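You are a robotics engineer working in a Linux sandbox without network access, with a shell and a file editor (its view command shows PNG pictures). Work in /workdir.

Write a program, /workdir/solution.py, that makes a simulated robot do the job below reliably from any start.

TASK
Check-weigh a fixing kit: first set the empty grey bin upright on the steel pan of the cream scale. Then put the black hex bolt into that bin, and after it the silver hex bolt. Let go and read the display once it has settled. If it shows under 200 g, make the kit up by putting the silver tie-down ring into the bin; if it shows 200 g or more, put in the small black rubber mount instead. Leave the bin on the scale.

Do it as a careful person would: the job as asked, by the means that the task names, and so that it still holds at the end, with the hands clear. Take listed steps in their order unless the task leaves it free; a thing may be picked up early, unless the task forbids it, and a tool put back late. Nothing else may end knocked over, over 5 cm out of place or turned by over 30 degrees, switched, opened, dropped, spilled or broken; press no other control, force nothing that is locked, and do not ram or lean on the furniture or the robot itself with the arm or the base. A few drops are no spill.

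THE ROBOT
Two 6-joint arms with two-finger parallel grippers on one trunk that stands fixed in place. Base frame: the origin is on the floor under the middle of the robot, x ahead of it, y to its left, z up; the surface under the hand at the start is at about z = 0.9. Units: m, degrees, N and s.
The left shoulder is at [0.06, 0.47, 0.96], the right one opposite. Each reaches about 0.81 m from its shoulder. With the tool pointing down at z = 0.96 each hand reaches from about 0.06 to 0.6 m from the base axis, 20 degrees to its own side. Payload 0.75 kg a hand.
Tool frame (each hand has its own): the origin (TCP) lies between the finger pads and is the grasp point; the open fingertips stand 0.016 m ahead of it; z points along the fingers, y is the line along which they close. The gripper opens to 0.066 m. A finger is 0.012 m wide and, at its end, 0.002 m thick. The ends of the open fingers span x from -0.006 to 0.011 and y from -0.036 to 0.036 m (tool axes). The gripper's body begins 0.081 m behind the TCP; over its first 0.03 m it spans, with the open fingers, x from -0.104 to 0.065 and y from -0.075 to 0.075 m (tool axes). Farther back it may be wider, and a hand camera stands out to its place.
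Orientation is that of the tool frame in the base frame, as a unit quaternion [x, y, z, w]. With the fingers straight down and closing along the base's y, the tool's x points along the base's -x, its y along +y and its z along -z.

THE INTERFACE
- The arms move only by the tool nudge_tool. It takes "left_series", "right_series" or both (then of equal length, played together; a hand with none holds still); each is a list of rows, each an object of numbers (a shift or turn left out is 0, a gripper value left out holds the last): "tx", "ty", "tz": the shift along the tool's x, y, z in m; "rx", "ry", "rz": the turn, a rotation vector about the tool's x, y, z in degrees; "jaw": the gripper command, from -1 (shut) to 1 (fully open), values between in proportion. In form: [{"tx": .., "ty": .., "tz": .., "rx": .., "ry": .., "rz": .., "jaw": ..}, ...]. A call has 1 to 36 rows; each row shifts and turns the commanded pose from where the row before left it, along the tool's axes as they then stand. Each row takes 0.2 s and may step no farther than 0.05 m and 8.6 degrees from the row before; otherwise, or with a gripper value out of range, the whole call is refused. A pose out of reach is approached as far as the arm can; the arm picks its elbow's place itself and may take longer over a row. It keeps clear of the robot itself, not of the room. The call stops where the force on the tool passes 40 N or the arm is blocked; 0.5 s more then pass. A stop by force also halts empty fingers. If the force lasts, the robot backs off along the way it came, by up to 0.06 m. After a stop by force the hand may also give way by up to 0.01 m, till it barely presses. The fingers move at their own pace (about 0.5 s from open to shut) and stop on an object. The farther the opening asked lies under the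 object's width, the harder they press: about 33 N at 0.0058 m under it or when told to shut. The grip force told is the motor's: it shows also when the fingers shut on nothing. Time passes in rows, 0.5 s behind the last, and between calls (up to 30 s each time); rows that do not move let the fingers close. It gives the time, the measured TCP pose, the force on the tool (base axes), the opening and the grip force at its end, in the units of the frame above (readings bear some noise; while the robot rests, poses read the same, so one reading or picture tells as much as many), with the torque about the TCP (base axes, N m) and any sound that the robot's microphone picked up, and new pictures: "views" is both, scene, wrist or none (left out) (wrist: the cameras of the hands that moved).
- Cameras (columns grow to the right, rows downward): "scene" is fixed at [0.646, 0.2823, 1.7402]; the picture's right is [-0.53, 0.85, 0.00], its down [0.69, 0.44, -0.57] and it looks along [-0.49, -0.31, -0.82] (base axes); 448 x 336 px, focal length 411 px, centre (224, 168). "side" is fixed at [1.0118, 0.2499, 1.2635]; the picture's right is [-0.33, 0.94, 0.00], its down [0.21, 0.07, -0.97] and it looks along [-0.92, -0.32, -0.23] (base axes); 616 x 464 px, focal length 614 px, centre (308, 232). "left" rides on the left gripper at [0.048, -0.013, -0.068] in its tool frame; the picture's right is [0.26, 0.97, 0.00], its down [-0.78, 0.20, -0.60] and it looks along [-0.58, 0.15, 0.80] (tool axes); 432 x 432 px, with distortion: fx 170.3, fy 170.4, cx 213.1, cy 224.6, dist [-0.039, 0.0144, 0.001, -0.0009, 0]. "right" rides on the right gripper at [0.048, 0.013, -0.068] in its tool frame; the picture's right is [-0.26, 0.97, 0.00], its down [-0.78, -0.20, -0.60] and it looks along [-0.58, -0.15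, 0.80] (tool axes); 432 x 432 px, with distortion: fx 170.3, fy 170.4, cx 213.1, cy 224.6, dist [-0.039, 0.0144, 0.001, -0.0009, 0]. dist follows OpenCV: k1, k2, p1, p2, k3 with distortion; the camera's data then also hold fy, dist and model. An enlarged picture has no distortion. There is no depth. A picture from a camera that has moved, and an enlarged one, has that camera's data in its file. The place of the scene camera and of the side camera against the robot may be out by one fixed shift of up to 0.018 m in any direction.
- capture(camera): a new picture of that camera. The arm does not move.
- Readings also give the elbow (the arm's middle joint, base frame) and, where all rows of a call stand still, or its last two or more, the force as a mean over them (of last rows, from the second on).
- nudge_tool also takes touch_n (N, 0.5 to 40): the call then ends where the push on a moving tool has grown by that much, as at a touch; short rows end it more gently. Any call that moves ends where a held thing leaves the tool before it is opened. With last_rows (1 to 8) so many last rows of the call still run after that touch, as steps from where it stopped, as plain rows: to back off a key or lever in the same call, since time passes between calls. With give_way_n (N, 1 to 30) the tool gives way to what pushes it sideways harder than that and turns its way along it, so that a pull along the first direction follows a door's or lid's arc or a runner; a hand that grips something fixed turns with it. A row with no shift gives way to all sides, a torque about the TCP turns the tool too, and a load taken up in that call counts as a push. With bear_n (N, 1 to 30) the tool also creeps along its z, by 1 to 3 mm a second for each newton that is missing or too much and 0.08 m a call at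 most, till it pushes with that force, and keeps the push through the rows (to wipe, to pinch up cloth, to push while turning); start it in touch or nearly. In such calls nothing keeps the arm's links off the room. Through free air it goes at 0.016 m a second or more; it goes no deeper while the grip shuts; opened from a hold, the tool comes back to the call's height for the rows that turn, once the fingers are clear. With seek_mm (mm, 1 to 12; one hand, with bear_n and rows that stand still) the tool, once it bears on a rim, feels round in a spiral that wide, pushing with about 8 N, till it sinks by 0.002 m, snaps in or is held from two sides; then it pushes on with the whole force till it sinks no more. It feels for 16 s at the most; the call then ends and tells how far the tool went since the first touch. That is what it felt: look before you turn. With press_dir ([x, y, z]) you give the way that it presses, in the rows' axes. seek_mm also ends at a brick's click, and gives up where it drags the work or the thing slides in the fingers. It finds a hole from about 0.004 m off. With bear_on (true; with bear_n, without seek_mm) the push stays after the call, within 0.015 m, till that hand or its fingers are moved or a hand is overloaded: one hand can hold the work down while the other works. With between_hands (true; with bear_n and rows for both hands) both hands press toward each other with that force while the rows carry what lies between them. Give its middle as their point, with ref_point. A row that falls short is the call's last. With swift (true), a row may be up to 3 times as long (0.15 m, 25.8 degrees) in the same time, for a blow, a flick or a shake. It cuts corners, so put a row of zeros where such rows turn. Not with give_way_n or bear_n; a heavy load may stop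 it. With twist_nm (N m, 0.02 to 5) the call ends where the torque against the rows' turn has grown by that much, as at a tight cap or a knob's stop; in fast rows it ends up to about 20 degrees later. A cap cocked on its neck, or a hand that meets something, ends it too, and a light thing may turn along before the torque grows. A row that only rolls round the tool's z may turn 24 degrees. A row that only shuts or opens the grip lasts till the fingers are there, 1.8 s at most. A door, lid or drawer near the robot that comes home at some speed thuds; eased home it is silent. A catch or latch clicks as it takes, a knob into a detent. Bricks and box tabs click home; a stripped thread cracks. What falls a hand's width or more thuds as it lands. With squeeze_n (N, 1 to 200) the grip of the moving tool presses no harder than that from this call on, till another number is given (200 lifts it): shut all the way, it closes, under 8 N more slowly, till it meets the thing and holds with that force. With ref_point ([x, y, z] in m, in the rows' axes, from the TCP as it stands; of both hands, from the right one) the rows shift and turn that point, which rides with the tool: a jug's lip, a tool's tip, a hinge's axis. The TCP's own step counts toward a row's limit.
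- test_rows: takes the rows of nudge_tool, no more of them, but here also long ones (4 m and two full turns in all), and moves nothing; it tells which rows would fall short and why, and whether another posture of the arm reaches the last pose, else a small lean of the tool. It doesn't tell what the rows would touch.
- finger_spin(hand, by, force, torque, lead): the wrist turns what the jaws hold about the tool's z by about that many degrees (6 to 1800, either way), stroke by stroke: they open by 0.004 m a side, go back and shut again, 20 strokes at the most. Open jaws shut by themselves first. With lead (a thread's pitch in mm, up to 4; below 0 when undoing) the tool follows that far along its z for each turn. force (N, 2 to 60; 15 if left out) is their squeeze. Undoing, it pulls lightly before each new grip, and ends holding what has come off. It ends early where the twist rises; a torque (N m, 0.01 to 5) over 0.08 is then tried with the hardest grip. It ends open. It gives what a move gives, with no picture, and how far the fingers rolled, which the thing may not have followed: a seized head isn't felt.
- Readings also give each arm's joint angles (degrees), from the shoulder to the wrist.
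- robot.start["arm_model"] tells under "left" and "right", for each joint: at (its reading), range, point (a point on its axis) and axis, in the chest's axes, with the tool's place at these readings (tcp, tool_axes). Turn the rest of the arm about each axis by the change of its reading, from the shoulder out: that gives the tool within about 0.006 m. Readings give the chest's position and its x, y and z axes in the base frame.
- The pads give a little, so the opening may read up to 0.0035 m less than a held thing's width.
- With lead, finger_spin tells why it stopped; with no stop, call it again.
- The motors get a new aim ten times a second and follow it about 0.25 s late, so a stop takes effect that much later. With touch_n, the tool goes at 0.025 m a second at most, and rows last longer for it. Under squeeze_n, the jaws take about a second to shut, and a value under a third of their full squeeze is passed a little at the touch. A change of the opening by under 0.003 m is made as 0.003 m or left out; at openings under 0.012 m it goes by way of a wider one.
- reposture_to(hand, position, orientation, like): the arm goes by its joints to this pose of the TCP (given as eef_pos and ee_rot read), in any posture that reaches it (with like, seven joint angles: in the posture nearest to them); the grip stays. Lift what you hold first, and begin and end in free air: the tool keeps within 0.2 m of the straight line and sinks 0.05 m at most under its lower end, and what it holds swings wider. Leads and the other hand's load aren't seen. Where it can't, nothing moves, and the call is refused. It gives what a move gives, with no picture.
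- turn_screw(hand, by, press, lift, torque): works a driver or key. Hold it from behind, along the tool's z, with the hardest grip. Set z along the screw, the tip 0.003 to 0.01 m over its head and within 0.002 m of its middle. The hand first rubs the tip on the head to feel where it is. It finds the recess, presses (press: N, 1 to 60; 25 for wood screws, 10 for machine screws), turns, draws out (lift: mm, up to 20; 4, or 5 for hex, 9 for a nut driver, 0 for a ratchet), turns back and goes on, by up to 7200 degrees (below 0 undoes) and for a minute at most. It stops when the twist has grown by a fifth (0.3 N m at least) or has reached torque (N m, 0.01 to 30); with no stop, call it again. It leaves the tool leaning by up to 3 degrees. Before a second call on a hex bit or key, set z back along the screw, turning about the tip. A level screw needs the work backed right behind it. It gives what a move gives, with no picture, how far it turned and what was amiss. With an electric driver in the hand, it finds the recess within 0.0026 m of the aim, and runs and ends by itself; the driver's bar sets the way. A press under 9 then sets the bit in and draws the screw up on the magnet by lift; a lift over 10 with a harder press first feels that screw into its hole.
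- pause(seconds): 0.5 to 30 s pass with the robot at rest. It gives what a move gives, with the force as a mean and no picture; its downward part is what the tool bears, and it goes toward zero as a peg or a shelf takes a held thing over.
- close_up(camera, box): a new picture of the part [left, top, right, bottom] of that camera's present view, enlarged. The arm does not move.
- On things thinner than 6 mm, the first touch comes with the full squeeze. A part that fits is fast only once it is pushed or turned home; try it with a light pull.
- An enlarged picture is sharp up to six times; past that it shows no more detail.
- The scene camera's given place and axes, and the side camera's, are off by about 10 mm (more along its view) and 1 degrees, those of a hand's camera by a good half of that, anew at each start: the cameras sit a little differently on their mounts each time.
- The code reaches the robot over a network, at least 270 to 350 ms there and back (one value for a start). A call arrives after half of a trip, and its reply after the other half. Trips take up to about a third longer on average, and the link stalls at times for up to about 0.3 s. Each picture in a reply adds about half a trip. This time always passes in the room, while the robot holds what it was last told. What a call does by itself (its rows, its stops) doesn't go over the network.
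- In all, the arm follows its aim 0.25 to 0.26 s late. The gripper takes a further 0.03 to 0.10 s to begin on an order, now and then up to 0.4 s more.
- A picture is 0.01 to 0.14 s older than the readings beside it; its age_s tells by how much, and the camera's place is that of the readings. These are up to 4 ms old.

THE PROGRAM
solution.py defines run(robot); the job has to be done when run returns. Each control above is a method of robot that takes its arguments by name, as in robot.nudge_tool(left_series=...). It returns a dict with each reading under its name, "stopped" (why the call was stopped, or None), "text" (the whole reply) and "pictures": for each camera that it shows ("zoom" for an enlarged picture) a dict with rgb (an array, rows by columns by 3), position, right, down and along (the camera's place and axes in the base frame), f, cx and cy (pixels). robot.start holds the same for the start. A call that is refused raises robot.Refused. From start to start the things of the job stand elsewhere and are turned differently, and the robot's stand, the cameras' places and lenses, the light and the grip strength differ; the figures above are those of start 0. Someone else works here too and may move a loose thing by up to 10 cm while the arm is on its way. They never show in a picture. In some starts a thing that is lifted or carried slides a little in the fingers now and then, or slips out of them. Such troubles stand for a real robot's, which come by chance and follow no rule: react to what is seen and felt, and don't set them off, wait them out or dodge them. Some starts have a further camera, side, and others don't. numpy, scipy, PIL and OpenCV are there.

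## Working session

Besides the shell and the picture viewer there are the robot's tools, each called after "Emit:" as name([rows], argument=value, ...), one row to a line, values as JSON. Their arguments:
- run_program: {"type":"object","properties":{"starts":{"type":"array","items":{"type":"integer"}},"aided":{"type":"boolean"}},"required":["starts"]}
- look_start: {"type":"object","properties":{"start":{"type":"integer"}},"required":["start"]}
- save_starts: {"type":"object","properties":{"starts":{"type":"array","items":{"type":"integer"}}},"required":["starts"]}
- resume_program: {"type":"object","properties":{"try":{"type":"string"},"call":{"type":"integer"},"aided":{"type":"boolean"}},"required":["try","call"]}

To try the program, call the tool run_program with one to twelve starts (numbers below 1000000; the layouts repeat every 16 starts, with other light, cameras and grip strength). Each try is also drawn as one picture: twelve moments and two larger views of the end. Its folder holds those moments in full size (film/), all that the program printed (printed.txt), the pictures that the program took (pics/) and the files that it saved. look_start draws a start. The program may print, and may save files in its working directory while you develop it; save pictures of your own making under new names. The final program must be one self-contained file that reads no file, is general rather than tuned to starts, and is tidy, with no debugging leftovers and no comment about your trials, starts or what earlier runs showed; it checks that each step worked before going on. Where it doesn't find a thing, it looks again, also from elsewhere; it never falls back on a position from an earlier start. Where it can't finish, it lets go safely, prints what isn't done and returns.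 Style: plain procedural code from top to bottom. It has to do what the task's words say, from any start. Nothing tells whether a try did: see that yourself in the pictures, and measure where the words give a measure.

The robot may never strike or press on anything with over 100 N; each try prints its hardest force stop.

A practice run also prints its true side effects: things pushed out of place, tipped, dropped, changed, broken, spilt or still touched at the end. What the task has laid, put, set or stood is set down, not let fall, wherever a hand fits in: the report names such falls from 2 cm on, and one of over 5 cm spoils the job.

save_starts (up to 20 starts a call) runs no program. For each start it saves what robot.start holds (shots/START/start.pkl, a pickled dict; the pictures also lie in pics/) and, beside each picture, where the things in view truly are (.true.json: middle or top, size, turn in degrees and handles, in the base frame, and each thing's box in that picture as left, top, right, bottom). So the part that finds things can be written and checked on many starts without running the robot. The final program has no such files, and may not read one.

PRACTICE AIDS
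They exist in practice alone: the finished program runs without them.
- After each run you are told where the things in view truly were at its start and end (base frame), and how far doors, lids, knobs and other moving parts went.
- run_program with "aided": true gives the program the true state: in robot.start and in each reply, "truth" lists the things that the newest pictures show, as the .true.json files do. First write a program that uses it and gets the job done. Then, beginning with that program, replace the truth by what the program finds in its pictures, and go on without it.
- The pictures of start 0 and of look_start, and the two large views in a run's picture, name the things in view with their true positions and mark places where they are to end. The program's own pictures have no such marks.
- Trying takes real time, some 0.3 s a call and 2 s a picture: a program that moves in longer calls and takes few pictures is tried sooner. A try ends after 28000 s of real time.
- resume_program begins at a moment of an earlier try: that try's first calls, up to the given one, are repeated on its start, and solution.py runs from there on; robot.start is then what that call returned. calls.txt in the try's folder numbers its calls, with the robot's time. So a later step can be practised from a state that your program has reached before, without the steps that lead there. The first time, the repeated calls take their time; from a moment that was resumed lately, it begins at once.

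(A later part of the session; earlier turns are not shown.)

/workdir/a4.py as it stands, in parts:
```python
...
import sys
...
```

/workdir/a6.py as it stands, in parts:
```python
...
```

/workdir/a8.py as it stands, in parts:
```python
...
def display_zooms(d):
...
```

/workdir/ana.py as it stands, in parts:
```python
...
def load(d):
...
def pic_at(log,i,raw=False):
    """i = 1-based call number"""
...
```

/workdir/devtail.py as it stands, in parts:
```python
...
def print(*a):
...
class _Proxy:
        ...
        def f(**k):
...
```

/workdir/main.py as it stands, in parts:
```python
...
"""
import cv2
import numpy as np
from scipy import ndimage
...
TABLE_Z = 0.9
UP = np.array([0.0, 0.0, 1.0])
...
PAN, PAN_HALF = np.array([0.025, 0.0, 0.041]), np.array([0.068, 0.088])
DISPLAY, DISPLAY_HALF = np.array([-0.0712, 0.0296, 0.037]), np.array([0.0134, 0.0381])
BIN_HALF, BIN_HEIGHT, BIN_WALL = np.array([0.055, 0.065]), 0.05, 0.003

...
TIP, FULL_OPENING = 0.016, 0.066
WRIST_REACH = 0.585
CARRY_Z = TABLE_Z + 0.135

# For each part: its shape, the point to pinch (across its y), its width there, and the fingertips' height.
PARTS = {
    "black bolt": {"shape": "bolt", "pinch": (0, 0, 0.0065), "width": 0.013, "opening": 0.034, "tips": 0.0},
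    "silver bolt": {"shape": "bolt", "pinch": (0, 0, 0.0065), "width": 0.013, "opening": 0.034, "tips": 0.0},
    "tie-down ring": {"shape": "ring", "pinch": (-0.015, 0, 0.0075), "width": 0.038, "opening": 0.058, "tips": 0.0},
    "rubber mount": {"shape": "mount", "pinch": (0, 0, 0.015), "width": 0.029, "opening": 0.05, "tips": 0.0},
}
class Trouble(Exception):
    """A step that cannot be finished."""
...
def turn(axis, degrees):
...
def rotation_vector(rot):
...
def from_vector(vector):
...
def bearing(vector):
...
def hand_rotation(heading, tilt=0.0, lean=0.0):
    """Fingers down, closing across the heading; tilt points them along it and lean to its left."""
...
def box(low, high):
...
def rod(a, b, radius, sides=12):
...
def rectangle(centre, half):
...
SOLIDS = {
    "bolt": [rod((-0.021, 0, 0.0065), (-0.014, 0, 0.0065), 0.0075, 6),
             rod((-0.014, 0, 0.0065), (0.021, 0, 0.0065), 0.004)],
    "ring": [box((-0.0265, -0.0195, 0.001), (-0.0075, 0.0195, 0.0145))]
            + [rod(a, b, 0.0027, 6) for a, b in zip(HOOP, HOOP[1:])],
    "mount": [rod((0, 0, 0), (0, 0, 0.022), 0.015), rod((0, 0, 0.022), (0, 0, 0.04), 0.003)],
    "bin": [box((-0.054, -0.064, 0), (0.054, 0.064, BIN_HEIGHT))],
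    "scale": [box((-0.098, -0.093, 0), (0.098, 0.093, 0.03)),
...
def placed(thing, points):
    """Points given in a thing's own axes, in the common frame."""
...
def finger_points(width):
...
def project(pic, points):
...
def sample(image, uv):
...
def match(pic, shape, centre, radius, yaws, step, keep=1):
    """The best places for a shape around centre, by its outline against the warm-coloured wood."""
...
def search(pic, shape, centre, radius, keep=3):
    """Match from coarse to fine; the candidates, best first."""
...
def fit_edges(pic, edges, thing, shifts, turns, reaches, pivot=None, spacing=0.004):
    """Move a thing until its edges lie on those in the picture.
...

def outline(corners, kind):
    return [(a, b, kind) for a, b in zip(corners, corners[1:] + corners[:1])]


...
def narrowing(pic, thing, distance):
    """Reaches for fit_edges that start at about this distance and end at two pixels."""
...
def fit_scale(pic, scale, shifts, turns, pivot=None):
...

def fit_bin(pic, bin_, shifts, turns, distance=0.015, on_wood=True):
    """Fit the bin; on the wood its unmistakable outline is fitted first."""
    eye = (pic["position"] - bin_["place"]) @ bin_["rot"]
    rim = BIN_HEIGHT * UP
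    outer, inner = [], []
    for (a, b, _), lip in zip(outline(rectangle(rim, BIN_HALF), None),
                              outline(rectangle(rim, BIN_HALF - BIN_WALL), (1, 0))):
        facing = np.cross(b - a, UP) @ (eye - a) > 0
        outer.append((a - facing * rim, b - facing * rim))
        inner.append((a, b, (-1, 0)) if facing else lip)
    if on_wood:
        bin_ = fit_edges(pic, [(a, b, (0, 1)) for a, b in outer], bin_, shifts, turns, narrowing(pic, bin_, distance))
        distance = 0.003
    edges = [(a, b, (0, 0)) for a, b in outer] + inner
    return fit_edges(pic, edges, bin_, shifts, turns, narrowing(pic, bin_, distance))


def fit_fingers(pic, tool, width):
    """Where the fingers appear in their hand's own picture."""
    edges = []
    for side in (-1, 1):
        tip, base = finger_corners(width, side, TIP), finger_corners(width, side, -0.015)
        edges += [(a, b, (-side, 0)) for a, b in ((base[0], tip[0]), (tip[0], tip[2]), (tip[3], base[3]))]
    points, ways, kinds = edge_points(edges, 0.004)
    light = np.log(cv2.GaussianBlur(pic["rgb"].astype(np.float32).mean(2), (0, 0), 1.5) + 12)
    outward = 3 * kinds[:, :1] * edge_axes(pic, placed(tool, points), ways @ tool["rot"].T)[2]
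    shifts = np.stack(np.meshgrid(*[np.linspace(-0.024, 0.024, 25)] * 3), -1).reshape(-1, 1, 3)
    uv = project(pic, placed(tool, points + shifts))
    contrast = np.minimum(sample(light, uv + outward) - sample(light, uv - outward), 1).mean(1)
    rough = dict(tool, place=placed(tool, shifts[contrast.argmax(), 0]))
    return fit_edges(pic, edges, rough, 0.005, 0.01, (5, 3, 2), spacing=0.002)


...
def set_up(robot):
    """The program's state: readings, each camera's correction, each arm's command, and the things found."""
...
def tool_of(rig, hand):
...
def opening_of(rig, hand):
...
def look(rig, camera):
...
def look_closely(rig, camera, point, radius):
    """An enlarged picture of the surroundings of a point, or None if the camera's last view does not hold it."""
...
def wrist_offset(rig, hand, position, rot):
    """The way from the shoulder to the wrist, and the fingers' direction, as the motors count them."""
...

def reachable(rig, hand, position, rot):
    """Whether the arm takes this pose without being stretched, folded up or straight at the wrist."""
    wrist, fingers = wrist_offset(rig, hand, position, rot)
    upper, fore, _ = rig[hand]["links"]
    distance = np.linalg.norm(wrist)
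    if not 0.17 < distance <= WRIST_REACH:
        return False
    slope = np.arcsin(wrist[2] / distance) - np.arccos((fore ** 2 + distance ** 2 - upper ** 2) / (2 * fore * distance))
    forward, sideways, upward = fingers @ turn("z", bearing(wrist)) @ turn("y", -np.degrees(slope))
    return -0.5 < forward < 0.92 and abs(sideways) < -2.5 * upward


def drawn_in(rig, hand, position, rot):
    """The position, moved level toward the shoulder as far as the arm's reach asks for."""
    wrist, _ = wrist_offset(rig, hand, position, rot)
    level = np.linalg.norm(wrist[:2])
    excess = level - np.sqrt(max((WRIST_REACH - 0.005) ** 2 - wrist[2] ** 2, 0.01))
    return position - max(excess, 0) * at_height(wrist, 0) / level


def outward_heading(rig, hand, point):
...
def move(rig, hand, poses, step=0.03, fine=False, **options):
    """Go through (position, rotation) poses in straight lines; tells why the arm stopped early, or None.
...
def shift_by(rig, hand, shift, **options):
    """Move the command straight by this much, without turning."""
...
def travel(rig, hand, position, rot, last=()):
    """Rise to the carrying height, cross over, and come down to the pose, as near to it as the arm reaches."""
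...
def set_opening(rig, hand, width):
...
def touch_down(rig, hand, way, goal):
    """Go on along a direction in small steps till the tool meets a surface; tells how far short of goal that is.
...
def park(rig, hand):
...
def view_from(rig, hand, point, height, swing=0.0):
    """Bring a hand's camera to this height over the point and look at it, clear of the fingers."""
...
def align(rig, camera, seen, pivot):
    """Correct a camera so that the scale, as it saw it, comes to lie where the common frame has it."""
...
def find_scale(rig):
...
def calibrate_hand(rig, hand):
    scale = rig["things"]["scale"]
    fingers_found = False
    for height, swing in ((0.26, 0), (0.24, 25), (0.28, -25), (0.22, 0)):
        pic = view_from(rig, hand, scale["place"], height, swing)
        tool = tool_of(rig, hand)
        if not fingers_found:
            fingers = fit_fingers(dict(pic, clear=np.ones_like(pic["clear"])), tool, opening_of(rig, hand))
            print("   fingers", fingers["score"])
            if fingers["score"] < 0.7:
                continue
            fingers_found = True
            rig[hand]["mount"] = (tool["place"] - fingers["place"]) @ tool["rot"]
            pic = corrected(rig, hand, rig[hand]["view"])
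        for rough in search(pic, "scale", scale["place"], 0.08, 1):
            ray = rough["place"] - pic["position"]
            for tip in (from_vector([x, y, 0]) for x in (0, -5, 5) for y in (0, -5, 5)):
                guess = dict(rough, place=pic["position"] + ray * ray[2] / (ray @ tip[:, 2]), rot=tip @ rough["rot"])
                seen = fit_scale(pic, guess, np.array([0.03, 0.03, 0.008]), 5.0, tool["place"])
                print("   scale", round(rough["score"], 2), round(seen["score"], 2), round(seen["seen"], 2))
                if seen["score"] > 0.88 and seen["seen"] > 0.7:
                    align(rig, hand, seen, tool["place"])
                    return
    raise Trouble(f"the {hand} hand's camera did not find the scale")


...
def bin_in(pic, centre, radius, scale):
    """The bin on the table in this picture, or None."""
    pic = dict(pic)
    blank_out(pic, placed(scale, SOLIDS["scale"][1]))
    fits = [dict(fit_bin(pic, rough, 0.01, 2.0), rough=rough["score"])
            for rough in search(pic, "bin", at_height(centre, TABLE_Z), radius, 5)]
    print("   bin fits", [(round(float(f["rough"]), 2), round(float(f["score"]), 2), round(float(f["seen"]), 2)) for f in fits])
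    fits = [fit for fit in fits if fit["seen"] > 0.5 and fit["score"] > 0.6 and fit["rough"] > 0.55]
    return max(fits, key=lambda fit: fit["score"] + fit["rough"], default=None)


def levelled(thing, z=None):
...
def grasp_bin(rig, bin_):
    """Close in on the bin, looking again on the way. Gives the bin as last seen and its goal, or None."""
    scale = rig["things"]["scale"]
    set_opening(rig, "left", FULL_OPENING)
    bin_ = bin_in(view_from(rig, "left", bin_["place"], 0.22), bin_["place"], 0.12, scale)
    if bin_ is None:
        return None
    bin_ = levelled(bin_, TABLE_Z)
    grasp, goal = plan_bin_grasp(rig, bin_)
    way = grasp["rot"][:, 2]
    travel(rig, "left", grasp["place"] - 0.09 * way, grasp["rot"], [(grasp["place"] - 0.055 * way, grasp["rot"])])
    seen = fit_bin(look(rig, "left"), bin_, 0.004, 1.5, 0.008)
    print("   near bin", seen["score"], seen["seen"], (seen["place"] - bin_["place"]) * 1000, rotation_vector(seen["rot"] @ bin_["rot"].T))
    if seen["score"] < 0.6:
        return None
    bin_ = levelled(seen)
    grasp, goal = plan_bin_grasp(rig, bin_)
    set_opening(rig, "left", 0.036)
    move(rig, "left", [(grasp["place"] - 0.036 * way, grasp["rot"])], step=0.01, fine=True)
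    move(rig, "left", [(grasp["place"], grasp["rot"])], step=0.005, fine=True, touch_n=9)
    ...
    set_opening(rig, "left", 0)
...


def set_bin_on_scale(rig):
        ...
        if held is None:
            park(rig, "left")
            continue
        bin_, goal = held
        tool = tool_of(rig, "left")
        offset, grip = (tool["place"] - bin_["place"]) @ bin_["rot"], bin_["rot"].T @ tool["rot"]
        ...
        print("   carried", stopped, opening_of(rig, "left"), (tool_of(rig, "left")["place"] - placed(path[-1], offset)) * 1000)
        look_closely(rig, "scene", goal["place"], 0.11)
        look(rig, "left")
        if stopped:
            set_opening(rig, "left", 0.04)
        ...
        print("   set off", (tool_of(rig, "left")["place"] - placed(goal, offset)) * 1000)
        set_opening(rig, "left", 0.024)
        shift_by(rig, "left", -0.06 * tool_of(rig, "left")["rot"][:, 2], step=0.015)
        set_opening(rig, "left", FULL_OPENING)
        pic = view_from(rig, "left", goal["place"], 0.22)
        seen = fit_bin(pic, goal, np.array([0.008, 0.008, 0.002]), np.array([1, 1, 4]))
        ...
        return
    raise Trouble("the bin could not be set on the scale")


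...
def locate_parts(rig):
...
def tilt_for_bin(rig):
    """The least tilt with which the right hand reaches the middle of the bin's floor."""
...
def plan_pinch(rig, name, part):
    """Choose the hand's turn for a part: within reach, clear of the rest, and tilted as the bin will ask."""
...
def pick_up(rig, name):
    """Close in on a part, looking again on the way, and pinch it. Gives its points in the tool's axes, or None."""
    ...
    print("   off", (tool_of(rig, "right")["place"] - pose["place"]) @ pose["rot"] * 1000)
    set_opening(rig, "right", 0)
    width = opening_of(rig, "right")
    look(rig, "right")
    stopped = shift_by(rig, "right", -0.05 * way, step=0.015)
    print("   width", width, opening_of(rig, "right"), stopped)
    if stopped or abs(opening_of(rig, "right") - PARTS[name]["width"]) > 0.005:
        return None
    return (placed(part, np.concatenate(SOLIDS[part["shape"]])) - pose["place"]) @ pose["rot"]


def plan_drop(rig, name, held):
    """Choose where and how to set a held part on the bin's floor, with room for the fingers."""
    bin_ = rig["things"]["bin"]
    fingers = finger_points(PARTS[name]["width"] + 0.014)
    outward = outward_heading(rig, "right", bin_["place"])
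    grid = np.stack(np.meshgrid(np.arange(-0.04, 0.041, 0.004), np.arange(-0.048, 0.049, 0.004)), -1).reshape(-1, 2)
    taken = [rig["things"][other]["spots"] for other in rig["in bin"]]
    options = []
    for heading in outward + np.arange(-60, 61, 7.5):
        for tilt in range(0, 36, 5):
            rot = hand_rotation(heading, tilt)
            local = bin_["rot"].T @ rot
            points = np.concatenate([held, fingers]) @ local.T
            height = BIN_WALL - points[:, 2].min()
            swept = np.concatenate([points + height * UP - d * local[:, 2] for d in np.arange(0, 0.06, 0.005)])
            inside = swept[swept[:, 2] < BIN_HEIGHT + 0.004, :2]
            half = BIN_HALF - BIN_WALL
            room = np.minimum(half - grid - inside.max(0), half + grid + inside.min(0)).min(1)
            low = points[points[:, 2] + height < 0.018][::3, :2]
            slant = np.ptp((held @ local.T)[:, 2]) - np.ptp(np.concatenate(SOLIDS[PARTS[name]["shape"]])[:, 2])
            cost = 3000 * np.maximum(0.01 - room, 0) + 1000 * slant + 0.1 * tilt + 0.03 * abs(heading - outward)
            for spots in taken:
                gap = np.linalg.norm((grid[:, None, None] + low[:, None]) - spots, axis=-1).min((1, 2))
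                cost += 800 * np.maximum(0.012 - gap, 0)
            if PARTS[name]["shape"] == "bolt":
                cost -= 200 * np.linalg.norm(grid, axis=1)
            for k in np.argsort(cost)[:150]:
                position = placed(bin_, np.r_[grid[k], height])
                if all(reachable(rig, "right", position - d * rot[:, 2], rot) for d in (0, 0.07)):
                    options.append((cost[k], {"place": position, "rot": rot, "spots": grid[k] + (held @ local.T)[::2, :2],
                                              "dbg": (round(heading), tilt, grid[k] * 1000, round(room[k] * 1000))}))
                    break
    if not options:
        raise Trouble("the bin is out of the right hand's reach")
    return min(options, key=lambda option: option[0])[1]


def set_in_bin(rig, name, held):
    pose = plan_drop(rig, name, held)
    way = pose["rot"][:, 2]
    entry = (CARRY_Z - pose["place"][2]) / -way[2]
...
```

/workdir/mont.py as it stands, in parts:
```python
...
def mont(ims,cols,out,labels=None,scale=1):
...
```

```bash
cd /workdir && python3 - <<'EOF'
s=open('main.py').read()
s=s.replace("BIN_HALF, BIN_HEIGHT, BIN_WALL = np.array([0.055, 0.065]), 0.05, 0.003","BIN_HALF, BIN_HEIGHT, BIN_WALL = np.array([0.0536, 0.0637]), 0.05, 0.0021")
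s=s.replace('"bin": [box((-0.054, -0.064, 0), (0.054, 0.064, BIN_HEIGHT))]','"bin": [np.array(rectangle(0 * UP, BIN_HALF - BIN_WALL) + rectangle(BIN_HEIGHT * UP, BIN_HALF))]')
a=s.index('def fit_bin'); b=s.index('def fit_fingers')
s=s[:a]+'''def fit_bin(pic, bin_, shifts, turns, distance=0.015, on_wood=True):
    """Fit the bin; on the wood its unmistakable outline is fitted first."""
    eye = (pic["position"] - bin_["place"]) @ bin_["rot"]
    contour, inside = [], outline(rectangle(BIN_HEIGHT * UP, BIN_HALF - BIN_WALL), (1, 0))
    for rim, foot in zip(outline(rectangle(BIN_HEIGHT * UP, BIN_HALF), (-1, 0)),
                         outline(rectangle(0 * UP, BIN_HALF - BIN_WALL), None)):
        facing = np.cross(rim[1] - rim[0], UP) @ (eye - rim[0]) > 0
        contour.append((foot if facing else rim)[:2])
        inside += [rim] if facing else []
    if on_wood:
        bin_ = fit_edges(pic, [(a, b, (0, 1)) for a, b in contour], bin_, shifts, turns, narrowing(pic, bin_, distance))
        distance = 0.003
    edges = [(a, b, (0, 0)) for a, b in contour] + inside
    return fit_edges(pic, edges, bin_, shifts, turns, narrowing(pic, bin_, distance))


'''+s[b:]
open('main.py','w').write(s)
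EOF
python3 a6.py; cat > a12.py <<'EOF'
from a4 import *
import time
for d in sys.argv[1:]:
    st,log=load(d)
    for i,e in enumerate(log,1):
        if e['call']=='capture' and e['args']['camera']=='right' and 'bin' in e['rig']['things']:
            rig=e['rig']; tool=M.tool_of(rig,'right'); scale=rig['things']['scale']
            if np.linalg.norm((tool['place']-scale['place'])[:2])>0.13 or tool['place'][2]<1.0: continue
            p=pic_at(log,i)
            t=[t for t in e['reply']['truth'] if t['name']=='parts bin' and abs(t['centre'][1])<0.12][0]
            pan=[t for t in st['truth'] if t['name']=='parts scale pan'][0]
            rel=np.array(t['centre'])-[0,0,0.025]-np.array(pan.get('top',pan.get('centre')))
            res=[];t0=time.time()
            for dx in (0,-0.014,0.014):
              for dy in (0,-0.014,0.014):
                g=dict(scale,shape='bin',place=M.placed(scale,M.PAN+rel+[0.004+dx,-0.004+dy,0]))
                res.append(M.fit_bin(p,g,np.array([0.008,0.008,0.004]),np.array([1.5,1.5,4]),0.01,False))
            s=max(res,key=lambda s:s['score'])
            print(i,round(s['score'],2),round(s['seen'],2),(s['place']-M.placed(scale,M.PAN+rel))*1000,M.rotation_vector(s['rot']@scale['rot'].T),t['yaw'],[round(float(r['score']),2) for r in res],round(time.time()-t0,1))
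EOF
python3 a12.py runs/006_start5 runs/007_start2
```

```text
   bin fits [(0.85, 0.93, 1.0)]
runs/007_start5 13 [360.5 265.9 896. ] [ 5.5  2.5 -0.1] 174.29357557264353 174.0
    near 0.7101449275362319 0.6160714285714286 [-2.5 -3.3 -2.4] [ 4.6  3.5 -3.2]
   bin fits [(0.85, 0.92, 1.0)]
runs/007_start5 20 [360.9 267.  895.7] [ 5.3  2.4 -0.1] 174.36405980463672 174.0
    near 0.6521739130434783 0.6160714285714286 [-3.8 -3.7 -1.8] [ 4.9  3.8 -3.6]
   bin fits [(0.85, 0.94, 1.0)]
runs/007_start5 41 [360.9 266.8 895.8] [ 5.5  2.2 -0.1] 174.45242278237532 174.0
    near 0.807909604519774 0.6968503937007874 [-0.1 -4.7 -4. ] [ 2.2  1.7 -1.9]
   bin fits [(0.87, 0.92, 1.0), (0.42, 0.63, 0.54)]
runs/007_start2 13 [437.9 377.1 898. ] [-0.3  2.9  0. ] 144.0618205872381 -35.0
    near 0.18238993710691823 0.6259842519685039 [5.4 2.8 6.6] [ 3.5 -2.9  1.8]
   bin fits [(0.87, 0.9, 1.0)]
runs/007_start2 20 [381.  302.2 897.6] [-0.2  1.8  0. ] 143.89273922944068 -35.0
    near 0.8623188405797102 0.5433070866141733 [-1.2  3.   2. ] [ 0.7 -0.1 -0.2]
   bin fits [(0.88, 0.93, 1.0)]
runs/006_start5 17 [362.6 269.2 903. ] [ 3.4  2.1 -0.1] 173.48263937391843 174.0
    near 0.7660818713450293 0.6732283464566929 [ 1.2 -3.3 -3.3] [ 0.8  2.6 -1.9]
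40 0.76 0.83 [ 2.   1.7 -2.5] [0.3 1.1 2.3] -178.0 [0.76, 0.52, 0.69, 0.48, 0.44, 0.44, 0.47, 0.31, 0.45] 1.0
56 0.76 0.56 [ 11.6 -26.2  -3.6] [ 0.2 -2.8  2.3] -178.0 [0.74, 0.54, 0.52, 0.49, 0.28, 0.42, 0.62, 0.76, 0.43] 0.9
66 0.74 0.85 [ 2.8  2.1 -2.5] [0.9 1.4 2.3] -178.0 [0.74, 0.53, 0.61, 0.52, 0.45, 0.48, 0.28, 0.34, 0.43] 0.9
48 0.78 0.87 [-0.4 -0.1 -1. ] [-1.5  0.7  0.1] 1.0 [0.78, 0.65, 0.53, 0.61, 0.54, 0.42, 0.51, 0.37, 0.33] 1.0
68 0.72 0.81 [-2.3  0.2  0.3] [1.5 1.7 1.8] 1.0 [0.72, 0.59, 0.61, 0.43, 0.66, 0.42, 0.52, 0.4, 0.43] 1.0
85 0.74 0.85 [-6.  -3.6  3.8] [-0.3  2.1  0.9] 2.0 [0.74, 0.52, 0.57, 0.74, 0.59, 0.54, 0.41, 0.4, 0.48] 0.9
105 0.8 0.81 [-2.6 -2.2  2. ] [-0.6  2.8  1.5] 2.0 [0.8, 0.51, 0.61, 0.56, 0.33, 0.48, 0.41, 0.25, 0.5] 1.0
120 0.82 0.86 [-0.9  2.6  1. ] [ 0.1  1.  -0.6] -1.0 [0.82, 0.52, 0.58, 0.6, 0.37, 0.43, 0.34, 0.31, 0.36] 0.9
140 0.75 0.89 [-1.2  3.1  1.2] [-1.2  1.9 -1. ] -1.0 [0.58, 0.45, 0.75, 0.44, 0.32, 0.51, 0.46, 0.32, 0.57] 1.0
154 0.81 0.86 [ 0.   1.3 -0.3] [-1.1  1.  -0.4] 0.0 [0.81, 0.62, 0.63, 0.58, 0.41, 0.4, 0.42, 0.35, 0.39] 1.0
173 0.76 0.88 [-1.   3.1  1.1] [-1.2  1.8 -0.3] 0.0 [0.54, 0.44, 0.76, 0.44, 0.36, 0.47, 0.36, 0.3, 0.5] 1.0
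189 0.77 0.86 [-0.5  1.5  0.3] [2.7 1.  2.3] 1.0 [0.77, 0.57, 0.62, 0.76, 0.37, 0.43, 0.4, 0.39, 0.37] 1.0
```

```bash
cd /workdir && python3 - <<'EOF'
s=open('main.py').read()
def rep(a,b):
    global s
    assert s.count(a)==1,(s.count(a),a)
    s=s.replace(a,b)
def between(a,b,new):
    global s
    i=s.index(a); j=s.index(b) if b else len(s)
    s=s[:i]+new+s[j:]
rep("BIN_HALF, BIN_HEIGHT, BIN_WALL =","WINDOW_HALF = np.array([0.01, 0.0347])\nBIN_HALF, BIN_HEIGHT, BIN_WALL =")
rep("outline(rectangle(0 * UP, BIN_HALF - BIN_WALL), None)","outline(rectangle(0 * UP, BIN_HALF - 0.001), None)")
between('def reachable','def drawn_in','''def reachable(rig, hand, positions, rot):
    """Whether the arm takes these poses without being stretched, folded up or straight at the wrist."""
    wrist, fingers = wrist_offset(rig, hand, positions, rot)
    upper, fore, _ = rig[hand]["links"]
    x, y, z = np.transpose(wrist)
    level, distance = np.hypot(x, y), np.linalg.norm(wrist, axis=-1)
    elbow = np.arccos(np.clip((fore ** 2 + distance ** 2 - upper ** 2) / (2 * fore * distance), -1, 1))
    slope = np.arctan2(z, level) - elbow
    outward, sideways = (fingers[0] * x + fingers[1] * y) / level, (fingers[1] * x - fingers[0] * y) / level
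    forward = outward * np.cos(slope) + fingers[2] * np.sin(slope)
    downward = outward * np.sin(slope) - fingers[2] * np.cos(slope)
    return ((0.17 < distance) & (distance <= WRIST_REACH) & (-0.5 < forward) & (forward < 0.92)
            & (np.abs(sideways) < 2.5 * downward))


''')
between('        for rough in search(pic, "scale", scale["place"], 0.08, 1):','    raise Trouble(f"the {hand} hand\'s camera did not','''        fits = []
        for rough in match(pic, "scale", scale["place"], 0.09, bearing(scale["rot"][:, 0]) + np.arange(-12, 13, 4), 0.004):
            ray = rough["place"] - pic["position"]
            for tip in (from_vector([x, y, 0]) for x in (0, -5, 5) for y in (0, -5, 5)):
                guess = dict(rough, place=pic["position"] + ray * ray[2] / (ray @ tip[:, 2]), rot=tip @ rough["rot"])
                fits.append(fit_scale(pic, guess, np.array([0.03, 0.03, 0.008]), 5.0, tool["place"]))
        seen = best_of(fits)
        print("   scale", [round(float(f["score"]), 2) for f in fits])
        if seen["score"] > 0.9 and seen["seen"] > 0.7:
            align(rig, hand, seen, tool["place"])
            return
''')
rep('''def outline(corners, kind):''','''def best_of(fits):
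    return max(fits, key=lambda fit: fit["score"], default={"score": 0.0})


def outline(corners, kind):''')
rep('''dict(fit_bin(pic, rough, 0.01, 2.0), rough''','''dict(fit_bin(pic, rough, 0.01, 1.0), rough''')
rep('''    bin_ = levelled(bin_, TABLE_Z)
''','''    bin_ = levelled(bin_)
''')
rep('''fit_bin(look(rig, "left"), bin_, 0.004, 1.5, 0.008)''','''fit_bin(look(rig, "left"), bin_, 0.005, 1.0, 0.012)''')
rep('''    if seen["score"] < 0.6:
        return None
    bin_ = levelled(seen)''','''    if seen["score"] < 0.5:
        return None
    bin_ = levelled(seen)''')
between('''        pic = view_from(rig, "left", goal["place"], 0.22)''','''    raise Trouble("the bin could not be set''','''        park(rig, "left")
        rig["things"]["bin"] = goal
        return
''')
rep('''        set_opening(rig, "left", 0.024)
''','''        shift_by(rig, "left", 0.003 * UP)
        set_opening(rig, "left", 0.024)
''')
rep('''        look_closely(rig, "scene", goal["place"], 0.11)
        look(rig, "left")
''','''        look(rig, "left")
''')
rep('''    set_opening(rig, "right", 0)
    width = opening_of(rig, "right")
    look(rig, "right")
    stopped = shift_by(rig, "right", -0.05 * way, step=0.015)
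    print("   width", width, opening_of(rig, "right"), stopped)
    if stopped or abs(opening_of(rig, "right") - PARTS[name]["width"]) > 0.005:
        return None
''','''    shift_by(rig, "right", -0.002 * way)
    set_opening(rig, "right", 0)
    width = opening_of(rig, "right")
    if abs(width - PARTS[name]["width"]) > 0.006:
        print("   wrong width", width)
        look(rig, "right")
        set_opening(rig, "right", PARTS[name]["opening"])
        shift_by(rig, "right", 0.02 * UP, step=0.01)
        return None
    stopped = shift_by(rig, "right", 0.025 * UP - 0.02 * way, step=0.012)
    print("   width", width, opening_of(rig, "right"), stopped)
    if stopped or abs(opening_of(rig, "right") - PARTS[name]["width"]) > 0.006:
        return None
''')
rep('"width": 0.013, "opening": 0.034, "tips": 0.0},\n    "silver','"width": 0.012, "opening": 0.034, "tips": 0.0},\n    "silver')
rep('"width": 0.013, "opening"','"width": 0.012, "opening"')
between('def plan_drop',None,'''def plan_drop(rig, name, held):
    """Choose where and how to set a held part on the bin's floor: with room for the fingers, clear of the rest."""
    bin_, shape = rig["things"]["bin"], PARTS[name]["shape"]
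    fingers = finger_points(PARTS[name]["width"] + RELEASE)
    outward = outward_heading(rig, "right", bin_["place"])
    grid = np.mgrid[-0.04:0.041:0.004, -0.048:0.049:0.004].reshape(2, -1).T
    taken = [rig["things"][other]["spots"] for other in rig["in bin"]]
    if shape == "bolt":
        middle = 0.025 * np.tan(np.radians(tilt_for_bin(rig))) * turn("z", outward)[:, 0] @ bin_["rot"]
        taken.append(rod(middle, middle + UP, 0.012)[:12, :2])
    free = np.ones((201, 201), bool)
    free[tuple((np.concatenate(taken) * 1000 + 100).astype(int).T)] = False
    gaps = ndimage.distance_transform_edt(free) / 1000
    options = []
    for heading, tilt, lean in product(outward + np.arange(-75, 76, 7.5), range(0, 36, 5), (0, -9, 9, -18, 18)):
        rot = hand_rotation(heading, tilt, lean)
        local = bin_["rot"].T @ rot
        slant = np.ptp((held @ local.T)[:, 2]) - np.ptp(np.concatenate(SOLIDS[shape])[:, 2])
        points = np.concatenate([held, fingers]) @ local.T
        height = BIN_FLOOR - points[:, 2].min()
        points = points + height * UP
        swept = np.concatenate([points] + [points + STRAIGHT * UP - d * local[:, 2] for d in np.arange(0, 0.035, 0.005)])
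        inside = swept[swept[:, 2] < BIN_HEIGHT + 0.004, :2]
        half = BIN_HALF - BIN_WALL
        room = np.minimum(half - grid - inside.max(0), half + grid + inside.min(0)).min(1)
        low = ((grid[:, None] + points[points[:, 2] < 0.018][::2, :2]) * 1000 + 100).astype(int)
        gap = gaps[low[..., 0], low[..., 1]].min(1)
        positions = placed(bin_, np.c_[grid, np.full(len(grid), height)])
        cost = (3000 * np.maximum(0.009 - room, 0) + 1000 * np.maximum(0.014 - gap, 0) + 1000 * slant - 50 * room
                + 0.1 * tilt + 0.1 * abs(lean) + 0.03 * abs(heading - outward))
        for back in (0, 0.05):
            cost[~reachable(rig, "right", positions + STRAIGHT * UP - back * rot[:, 2], rot)] = np.inf
        k = cost.argmin()
        options.append((cost[k], {"place": positions[k], "rot": rot, "spots": grid[k] + (held @ local.T)[:, :2],
                                  "dbg": (round(heading), tilt, lean, grid[k] * 1000, round(room[k] * 1000), round(gap[k] * 1000), round(slant * 1000))}))
    cost, pose = min(options, key=lambda option: option[0])
    if cost == np.inf:
        raise Trouble("the bin is out of the right hand's reach")
    return pose


def set_in_bin(rig, name, held):
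    pose = plan_drop(rig, name, held)
    way = pose["rot"][:, 2]
    entry = (CARRY_Z - pose["place"][2] - STRAIGHT) / -way[2]
    stopped = travel(rig, "right", pose["place"] + STRAIGHT * UP - entry * way, pose["rot"])
    print("   drop", pose["dbg"], stopped, opening_of(rig, "right"))
    bin_ = rig["things"]["bin"]
    seen = fit_bin(look(rig, "right"), bin_, np.array([0.005, 0.005, 0.003]), np.array([1, 1, 2]), 0.006, False)
    print("   hover", seen["score"], seen["seen"], (seen["place"] - bin_["place"]) * 1000, rotation_vector(seen["rot"] @ bin_["rot"].T))
    if stopped:
        return False
    above = pose["place"] + STRAIGHT * UP
    stopped = shift_by(rig, "right", 0.02 * way, step=0.01)
    stopped = stopped or move(rig, "right", [(above, pose["rot"])], step=0.01, fine=True)
    print("   off", stopped, (tool_of(rig, "right")["place"] - above) * 1000)
    stopped = stopped or move(rig, "right", [(pose["place"] + 0.008 * UP, pose["rot"])], step=0.006, fine=True)
    print("   off", stopped, (tool_of(rig, "right")["place"] - pose["place"]) * 1000)
    touch_down(rig, "right", -UP, pose["place"])
    look_closely(rig, "scene", rig["things"]["bin"]["place"] + 0.03 * UP, 0.1)
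    shift_by(rig, "right", 0.003 * UP)
    set_opening(rig, "right", PARTS[name]["width"] + RELEASE)
    move(rig, "right", [(above + 0.008 * UP, pose["rot"]), (above + 0.008 * UP - entry * way, pose["rot"])], step=0.012)
    rig["things"][name]["spots"] = pose["spots"]
    return True


def display_ink(pic, scale):
    """The display's window, straightened and upright, as the darkness of its print; None if it is not seen."""
    window = dict(scale, place=placed(scale, DISPLAY))
    edges = outline(rectangle(0 * UP, WINDOW_HALF), (-1, 0))
    seen = best_of(fit_edges(pic, edges, dict(window, place=window["place"] + [x, 0, 0]), 0.006, 1.0,
                             narrowing(pic, window, 0.008), spacing=0.002) for x in (0, -0.006, 0.006))
    print("   window", seen["score"], seen["seen"], (seen["place"] - window["place"]) * 1000)
    if seen["score"] < 0.9 or seen["seen"] < 0.9:
        return None
    down, right = np.mgrid[-19:20, -66:67] * 0.0005
    light = sample(pic["rgb"], project(pic, placed(seen, np.dstack([-down, -right, 0 * down])))).mean(2)
    return 1 - light / np.maximum(ndimage.grey_closing(light, (15, 15)), 1)


def read_display(rig, hand="right"):
    scale, bin_ = rig["things"]["scale"], rig["things"]["bin"]
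    set_opening(rig, hand, FULL_OPENING)
    pic = view_from(rig, hand, placed(scale, PAN - [0.04, 0, 0]), 0.2)
    fits = [fit_bin(pic, dict(bin_, place=bin_["place"] + [x, y, 0]), np.array([0.008, 0.008, 0.003]), np.array([1, 1, 4]), 0.01, False)
            for x in (0, -0.013, 0.013) for y in (0, -0.013, 0.013)]
    seen = best_of(fits)
    print("   on pan", [round(float(f["score"]), 2) for f in fits], seen["seen"], (seen["place"] - bin_["place"]) * 1000, rotation_vector(seen["rot"] @ bin_["rot"].T))
    if seen["score"] > 0.6:
        rig["things"]["bin"] = levelled(seen, bin_["place"][2])
    ink = display_ink(look_closely(rig, hand, placed(scale, DISPLAY), 0.05), scale)
    if ink is None:
        return 100
    first = ink[3:30, 22:41]
    return 100 if first[2:8, 12:].mean() < 0.5 * first[2:8, 6:11].mean() else 200


def add_part(rig, name):
    print(name)
    for _ in range(5):
        park(rig, "right")
        locate_parts(rig)
        if rig["things"][name] is None:
            continue
        held = pick_up(rig, name)
        if held is not None and set_in_bin(rig, name, held):
            rig["in bin"].append(name)
            return read_display(rig)
        set_opening(rig, "right", FULL_OPENING)
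    raise Trouble(f"the {name} could not be put into the bin")


def run(robot):
    rig = set_up(robot)
    try:
        park(rig, "left")
        park(rig, "right")
        find_scale(rig)
        calibrate_hand(rig, "right")
        park(rig, "right")
        calibrate_hand(rig, "left")
        set_bin_on_scale(rig)
        read_display(rig)
        add_part(rig, "black bolt")
        weight = add_part(rig, "silver bolt")
        add_part(rig, "tie-down ring" if weight < 200 else "rubber mount")
        park(rig, "right")
    except Trouble as trouble:
        print("Not done:", trouble)
''')
rep("import cv2\n","from itertools import product\n\nimport cv2\n")
rep("CARRY_Z = TABLE_Z + 0.135\n","CARRY_Z = TABLE_Z + 0.135\nRELEASE, STRAIGHT, BIN_FLOOR = 0.012, 0.025, 0.003\n")
open('main.py','w').write(s)
EOF
cat > a13.py <<'EOF'
from a8 import *
import time
ims=[]
for d in ('runs/006_start5','runs/007_start2'):
    for i,rig,pic in display_zooms(d):
        ink=M.display_ink(pic,rig['things']['scale'])
        first = ink[3:30, 22:41]; print(first[2:8, 12:].mean()/first[2:8, 6:11].mean())
        ims.append(np.clip(255-ink*300,0,255).astype(np.uint8))
mont(ims,3,'tmp/m.png',scale=3)
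st,log=load('runs/007_start2')
rig=log[67]['rig']
rig['in bin']=[]
for name in ('black bolt','silver bolt','tie-down ring','rubber mount'):
    part=rig['things'][name]; pose=M.plan_pinch(rig,name,part)
    held=(M.placed(part, np.concatenate(M.SOLIDS[part["shape"]])) - pose["place"]) @ pose["rot"]
    t=time.time(); p=M.plan_drop(rig,name,held); print(name,pose['dbg'],p['dbg'],time.time()-t)
    if 'bolt' in name: part['spots']=p['spots']; rig['in bin'].append(name)
EOF
python3 a13.py
```

```text
   window 1.0 1.0 [0.6 0.7 0.3]
0.07636342
   window 1.0 1.0 [1.2 0.8 0.5]
0.086312525
   window 1.0 1.0 [-0.5  3.  -0.2]
0.06745685
   window 1.0 1.0 [ 0.3  3.3 -0.7]
0.06893845
   window 1.0 1.0 [ 0.1  3.4 -0.4]
0.055210523
   window 1.0 1.0 [ 0.2  3.2 -0.4]
1.2876995
   window 1.0 1.0 [-0.1  3.6 -0.4]
1.2316
black bolt (27, 25, 0, 21) (60, 30, 0, array([-16.,  -4.]), 10, 3, 1) 0.48642683029174805
silver bolt (63, 25, 0, 22) (97, 25, -9, array([-8., 12.]), 9, 4, 1) 0.4892895221710205
tie-down ring (7, 25, 0, 11) (37, 30, 0, array([-16.,  -8.]), 6, 0, 4) 0.6558310985565186
rubber mount (15, 25, 0, 13) (37, 30, 9, array([-12., -20.]), 11, 3, 2) 0.38994359970092773
```

View /workdir/tmp/m.png

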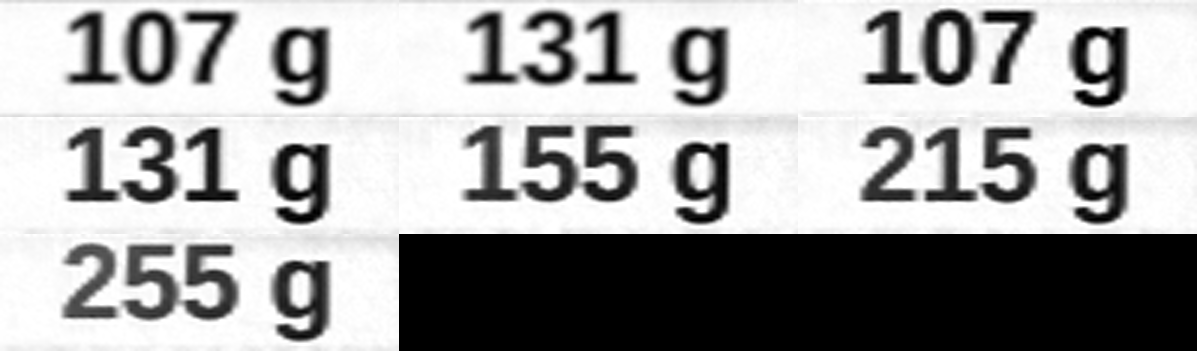

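```bash
cd /workdir && cat main.py devtail.py > solution.py; python3 -c "import solution"
```

```text
(no output)
```

Emit:
run_program(starts=[0,1,3,4], aided=true)

```text
start 0: the program ran to its end; ended at 216 s after 137 calls; force stops 0; side effects: none; picture: runs/008_start0/film.png
truly, at the start (base frame, m): parts bin middle [0.33, 0.235, 0.925], turned -30.0 degrees; parts scale pan top [0.415, 0.0, 0.941], turned -90.0 degrees; hex bolt middle [0.443, -0.22, 0.907], turned 10.0 degrees; hex bolt middle [0.395, -0.296, 0.907], turned 66.0 degrees; tie-down ring middle [0.303, -0.209, 0.907], turned 132.0 degrees; rubber mount middle [0.288, -0.332, 0.92], turned -130.0 degrees; scale tare button middle [0.317, -0.055, 0.935], slid to -0.0 (shut 0.0, open 0.002); parts scale middle [0.39, 0.0, 0.92], turned -90.0 degrees; first pronged nut middle [0.55, -0.17, 0.925], slid to 0.0 (shut 0.0, open 0.008); second pronged nut middle [0.55, -0.27, 0.925], slid to 0.0 (shut 0.0, open 0.008); test battery middle [0.54, 0.1, 0.927], turned -93.0 degrees; mounting block middle [0.55, -0.17, 0.909], turned -87.0 degrees; insulating tape middle [0.52, 0.19, 0.909], turned -90.0 degrees; mounting block middle [0.55, -0.27, 0.909], turned -92.0 degrees; wire connector middle [0.52, -0.02, 0.908], turned -60.0 degrees; wire connector middle [0.55, -0.06, 0.908], turned -100.0 degrees
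truly, at the end (base frame, m): parts bin middle [0.404, -0.005, 0.966], turned 0.0 degrees; parts scale pan top [0.415, 0.0, 0.941], turned -90.0 degrees; hex bolt middle [0.432, -0.04, 0.952], turned 75.0 degrees; hex bolt middle [0.402, -0.025, 0.952], turned 81.0 degrees; tie-down ring middle [0.414, -0.002, 0.958], turned 104.0 degrees; rubber mount middle [0.288, -0.332, 0.92], turned -130.0 degrees; scale tare button middle [0.317, -0.055, 0.935], slid to -0.0 (shut 0.0, open 0.002); third pronged nut middle [0.55, -0.37, 0.925], slid to 0.0 (shut 0.0, open 0.008); mounting block middle [0.55, -0.37, 0.909], turned -95.0 degrees; second pronged nut middle [0.55, -0.27, 0.925], slid to 0.0 (shut 0.0, open 0.008); strip fuse middle [0.52, 0.47, 0.906], turned -93.0 degrees; mounting block middle [0.55, -0.27, 0.909], turned -92.0 degrees; puck light middle [0.53, -0.5, 0.908], turned -90.0 degrees; insulating tape middle [0.52, 0.19, 0.909], turned -90.0 degrees; test probe middle [0.565, 0.345, 0.905], turned 180.0 degrees; first pronged nut middle [0.55, -0.17, 0.925], slid to 0.0 (shut 0.0, open 0.008)
truly, parts that move: scale tare button slides from 0 (shut) to 2 (open) mm: -0 at the start, -0 to -0 on the way, -0 at the end; first pronged nut slides from 0 (shut) to 8 (open) mm: 0 at the start, 0 to 0 on the way, 0 at the end; second pronged nut slides from 0 (shut) to 8 (open) mm: 0 at the start, 0 to 0 on the way, 0 at the end; third pronged nut slides from 0 (shut) to 8 (open) mm: 0 at the start, 0 to 0 on the way, 0 at the end
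[136]    window 1.0 1.0 [0.6 0.9 0.2]

start 1: the program ran to its end; ended at 231 s after 139 calls; force stops 0; side effects: none; picture: runs/008_start1/film.png
truly, at the start (base frame, m): parts bin middle [0.39, 0.194, 0.925], turned -36.0 degrees; parts scale pan top [0.415, 0.0, 0.941], turned -90.0 degrees; hex bolt middle [0.37, -0.237, 0.907], turned -163.0 degrees; hex bolt middle [0.467, -0.285, 0.907], turned 43.0 degrees; tie-down ring middle [0.363, -0.155, 0.907], turned -37.0 degrees; rubber mount middle [0.347, -0.334, 0.92], turned 12.0 degrees; scale tare button middle [0.317, -0.055, 0.935], slid to -0.0 (shut 0.0, open 0.002); parts scale middle [0.39, 0.0, 0.92], turned -90.0 degrees; test battery middle [0.54, 0.1, 0.927], turned -93.0 degrees; first pronged nut middle [0.55, -0.17, 0.925], slid to 0.0 (shut 0.0, open 0.008); wire connector middle [0.52, -0.02, 0.908], turned -60.0 degrees; second pronged nut middle [0.55, -0.27, 0.925], slid to 0.0 (shut 0.0, open 0.008); mounting block middle [0.55, -0.17, 0.909], turned -87.0 degrees; insulating tape middle [0.52, 0.19, 0.909], turned -90.0 degrees; mounting block middle [0.55, -0.27, 0.909], turned -92.0 degrees; wire connector middle [0.55, -0.06, 0.908], turned -100.0 degrees
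truly, at the end (base frame, m): parts bin middle [0.405, -0.008, 0.966], turned 1.0 degrees; parts scale pan top [0.415, 0.0, 0.941], turned -90.0 degrees; hex bolt middle [0.427, -0.044, 0.952], turned -107.0 degrees; hex bolt middle [0.405, -0.026, 0.952], turned 80.0 degrees; tie-down ring middle [0.363, -0.155, 0.907], turned -37.0 degrees; rubber mount middle [0.347, -0.334, 0.92], turned 12.0 degrees; third pronged nut middle [0.55, -0.37, 0.925], slid to 0.0 (shut 0.0, open 0.008); second pronged nut middle [0.55, -0.27, 0.925], slid to 0.0 (shut 0.0, open 0.008); mounting block middle [0.55, -0.37, 0.909], turned -95.0 degrees; mounting block middle [0.55, -0.27, 0.909], turned -92.0 degrees; scale tare button middle [0.317, -0.055, 0.935], slid to -0.0 (shut 0.0, open 0.002); puck light middle [0.53, -0.5, 0.908], turned -90.0 degrees; first pronged nut middle [0.55, -0.17, 0.925], slid to 0.0 (shut 0.0, open 0.008); mounting block middle [0.55, -0.17, 0.909], turned -87.0 degrees; parts scale middle [0.39, 0.0, 0.92], turned -90.0 degrees; cartridge fuse middle [0.635, -0.2, 0.911], turned -94.0 degrees
truly, parts that move: scale tare button slides from 0 (shut) to 2 (open) mm: -0 at the start, -0 to -0 on the way, -0 at the end; first pronged nut slides from 0 (shut) to 8 (open) mm: 0 at the start, 0 to 0 on the way, 0 at the end; second pronged nut slides from 0 (shut) to 8 (open) mm: 0 at the start, 0 to 0 on the way, 0 at the end; third pronged nut slides from 0 (shut) to 8 (open) mm: 0 at the start, 0 to 0 on the way, 0 at the end
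[139] Not done: the tie-down ring could not be put into the bin

start 3: the program ran to its end; ended at 25 s after 13 calls; force stops 0; side effects: none; picture: runs/008_start3/film.png
truly, at the start (base frame, m): parts bin middle [0.363, 0.296, 0.925], turned -125.0 degrees; parts scale pan top [0.465, 0.0, 0.941], turned -90.0 degrees; hex bolt middle [0.536, -0.3, 0.907], turned -44.0 degrees; hex bolt middle [0.432, -0.204, 0.907], turned 33.0 degrees; tie-down ring middle [0.311, -0.199, 0.907], turned 131.0 degrees; rubber mount middle [0.376, -0.343, 0.92], turned -132.0 degrees; scale tare button middle [0.367, -0.055, 0.935], slid to -0.0 (shut 0.0, open 0.002); parts scale middle [0.44, 0.0, 0.92], turned -90.0 degrees; first pronged nut middle [0.6, -0.17, 0.925], slid to 0.0 (shut 0.0, open 0.008); mounting block middle [0.6, -0.17, 0.909], turned -87.0 degrees; second pronged nut middle [0.6, -0.27, 0.925], slid to 0.0 (shut 0.0, open 0.008); mounting block middle [0.6, -0.27, 0.909], turned -92.0 degrees; wire connector middle [0.57, -0.02, 0.908], turned -60.0 degrees; wire connector middle [0.6, -0.06, 0.908], turned -100.0 degrees; insulating tape middle [0.57, 0.19, 0.909], turned -90.0 degrees; test battery middle [0.59, 0.1, 0.927], turned -93.0 degrees
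truly, at the end (base frame, m): parts bin middle [0.363, 0.296, 0.925], turned -125.0 degrees; parts scale pan top [0.465, 0.0, 0.941], turned -90.0 degrees; hex bolt middle [0.536, -0.3, 0.907], turned -44.0 degrees; hex bolt middle [0.432, -0.204, 0.907], turned 33.0 degrees; tie-down ring middle [0.311, -0.199, 0.907], turned 131.0 degrees; rubber mount middle [0.376, -0.343, 0.92], turned -132.0 degrees; test battery middle [0.59, 0.1, 0.927], turned -93.0 degrees; insulating tape middle [0.57, 0.19, 0.909], turned -90.0 degrees; parts scale middle [0.44, 0.0, 0.92], turned -90.0 degrees; wire connector middle [0.57, -0.02, 0.908], turned -60.0 degrees; test battery middle [0.665, 0.1, 0.927], turned -91.0 degrees; scale tare button middle [0.367, -0.055, 0.935], slid to -0.0 (shut 0.0, open 0.002); wire connector middle [0.6, -0.06, 0.908], turned -100.0 degrees; test probe middle [0.615, 0.275, 0.905], turned -180.0 degrees; cable lug middle [0.686, -0.066, 0.911], turned -86.0 degrees; test probe middle [0.615, 0.345, 0.905], turned 180.0 degrees
truly, parts that move: scale tare button slides from 0 (shut) to 2 (open) mm: -0 at the start, -0 to -0 on the way, -0 at the end; first pronged nut slides from 0 (shut) to 8 (open) mm: 0 at the start, 0 to 0 on the way, 0 at the end; second pronged nut slides from 0 (shut) to 8 (open) mm: 0 at the start, 0 to 0 on the way, 0 at the end; third pronged nut slides from 0 (shut) to 8 (open) mm: 0 at the start, 0 to 0 on the way, 0 at the end
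[13] Not done: the bin is out of reach

start 4: the program ran to its end; ended at 224 s after 141 calls; force stops 0; side effects: none; picture: runs/008_start4/film.png
truly, at the start (base frame, m): parts bin middle [0.406, 0.316, 0.925], turned -85.0 degrees; parts scale pan top [0.465, -0.05, 0.941], turned -90.0 degrees; hex bolt middle [0.514, -0.357, 0.907], turned -45.0 degrees; hex bolt middle [0.526, -0.435, 0.907], turned 156.0 degrees; tie-down ring middle [0.376, -0.225, 0.907], turned 51.0 degrees; rubber mount middle [0.31, -0.42, 0.92], turned 50.0 degrees; scale tare button middle [0.367, -0.105, 0.935], slid to -0.0 (shut 0.0, open 0.002); parts scale middle [0.44, -0.05, 0.92], turned -90.0 degrees; first pronged nut middle [0.6, -0.22, 0.925], slid to 0.0 (shut 0.0, open 0.008); strip fuse middle [0.57, 0.42, 0.906], turned -93.0 degrees; wire connector middle [0.57, -0.07, 0.908], turned -60.0 degrees; mounting block middle [0.6, -0.22, 0.909], turned -87.0 degrees; wire connector middle [0.6, -0.11, 0.908], turned -100.0 degrees; second pronged nut middle [0.6, -0.32, 0.925], slid to 0.0 (shut 0.0, open 0.008); mounting block middle [0.6, -0.32, 0.909], turned -92.0 degrees; strip fuse middle [0.61, 0.42, 0.906], turned -93.0 degrees
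truly, at the end (base frame, m): parts bin middle [0.458, -0.046, 0.966], turned -180.0 degrees; parts scale pan top [0.465, -0.05, 0.941], turned -90.0 degrees; hex bolt middle [0.458, -0.06, 0.952], turned 77.0 degrees; hex bolt middle [0.446, -0.006, 0.952], turned -150.0 degrees; tie-down ring middle [0.446, -0.045, 0.958], turned 115.0 degrees; rubber mount middle [0.31, -0.42, 0.92], turned 50.0 degrees; scale tare button middle [0.367, -0.105, 0.935], slid to -0.0 (shut 0.0, open 0.002); strip fuse middle [0.57, 0.42, 0.906], turned -93.0 degrees; second pronged nut middle [0.6, -0.32, 0.925], slid to 0.0 (shut 0.0, open 0.008); third pronged nut middle [0.6, -0.42, 0.925], slid to 0.0 (shut 0.0, open 0.008); mounting block middle [0.6, -0.32, 0.909], turned -92.0 degrees; parts scale middle [0.44, -0.05, 0.92], turned -90.0 degrees; mounting block middle [0.6, -0.42, 0.909], turned -95.0 degrees; first pronged nut middle [0.6, -0.22, 0.925], slid to 0.0 (shut 0.0, open 0.008); strip fuse middle [0.61, 0.42, 0.906], turned -93.0 degrees; mounting block middle [0.6, -0.22, 0.909], turned -87.0 degrees
truly, parts that move: scale tare button slides from 0 (shut) to 2 (open) mm: -0 at the start, -0 to -0 on the way, -0 at the end; first pronged nut slides from 0 (shut) to 8 (open) mm: 0 at the start, 0 to 0 on the way, 0 at the end; second pronged nut slides from 0 (shut) to 8 (open) mm: 0 at the start, 0 to 0 on the way, 0 at the end; third pronged nut slides from 0 (shut) to 8 (open) mm: 0 at the start, 0 to 0 on the way, 0 at the end
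[140]    window 1.0 1.0 [ 0.9  1.5 -1.1]
```

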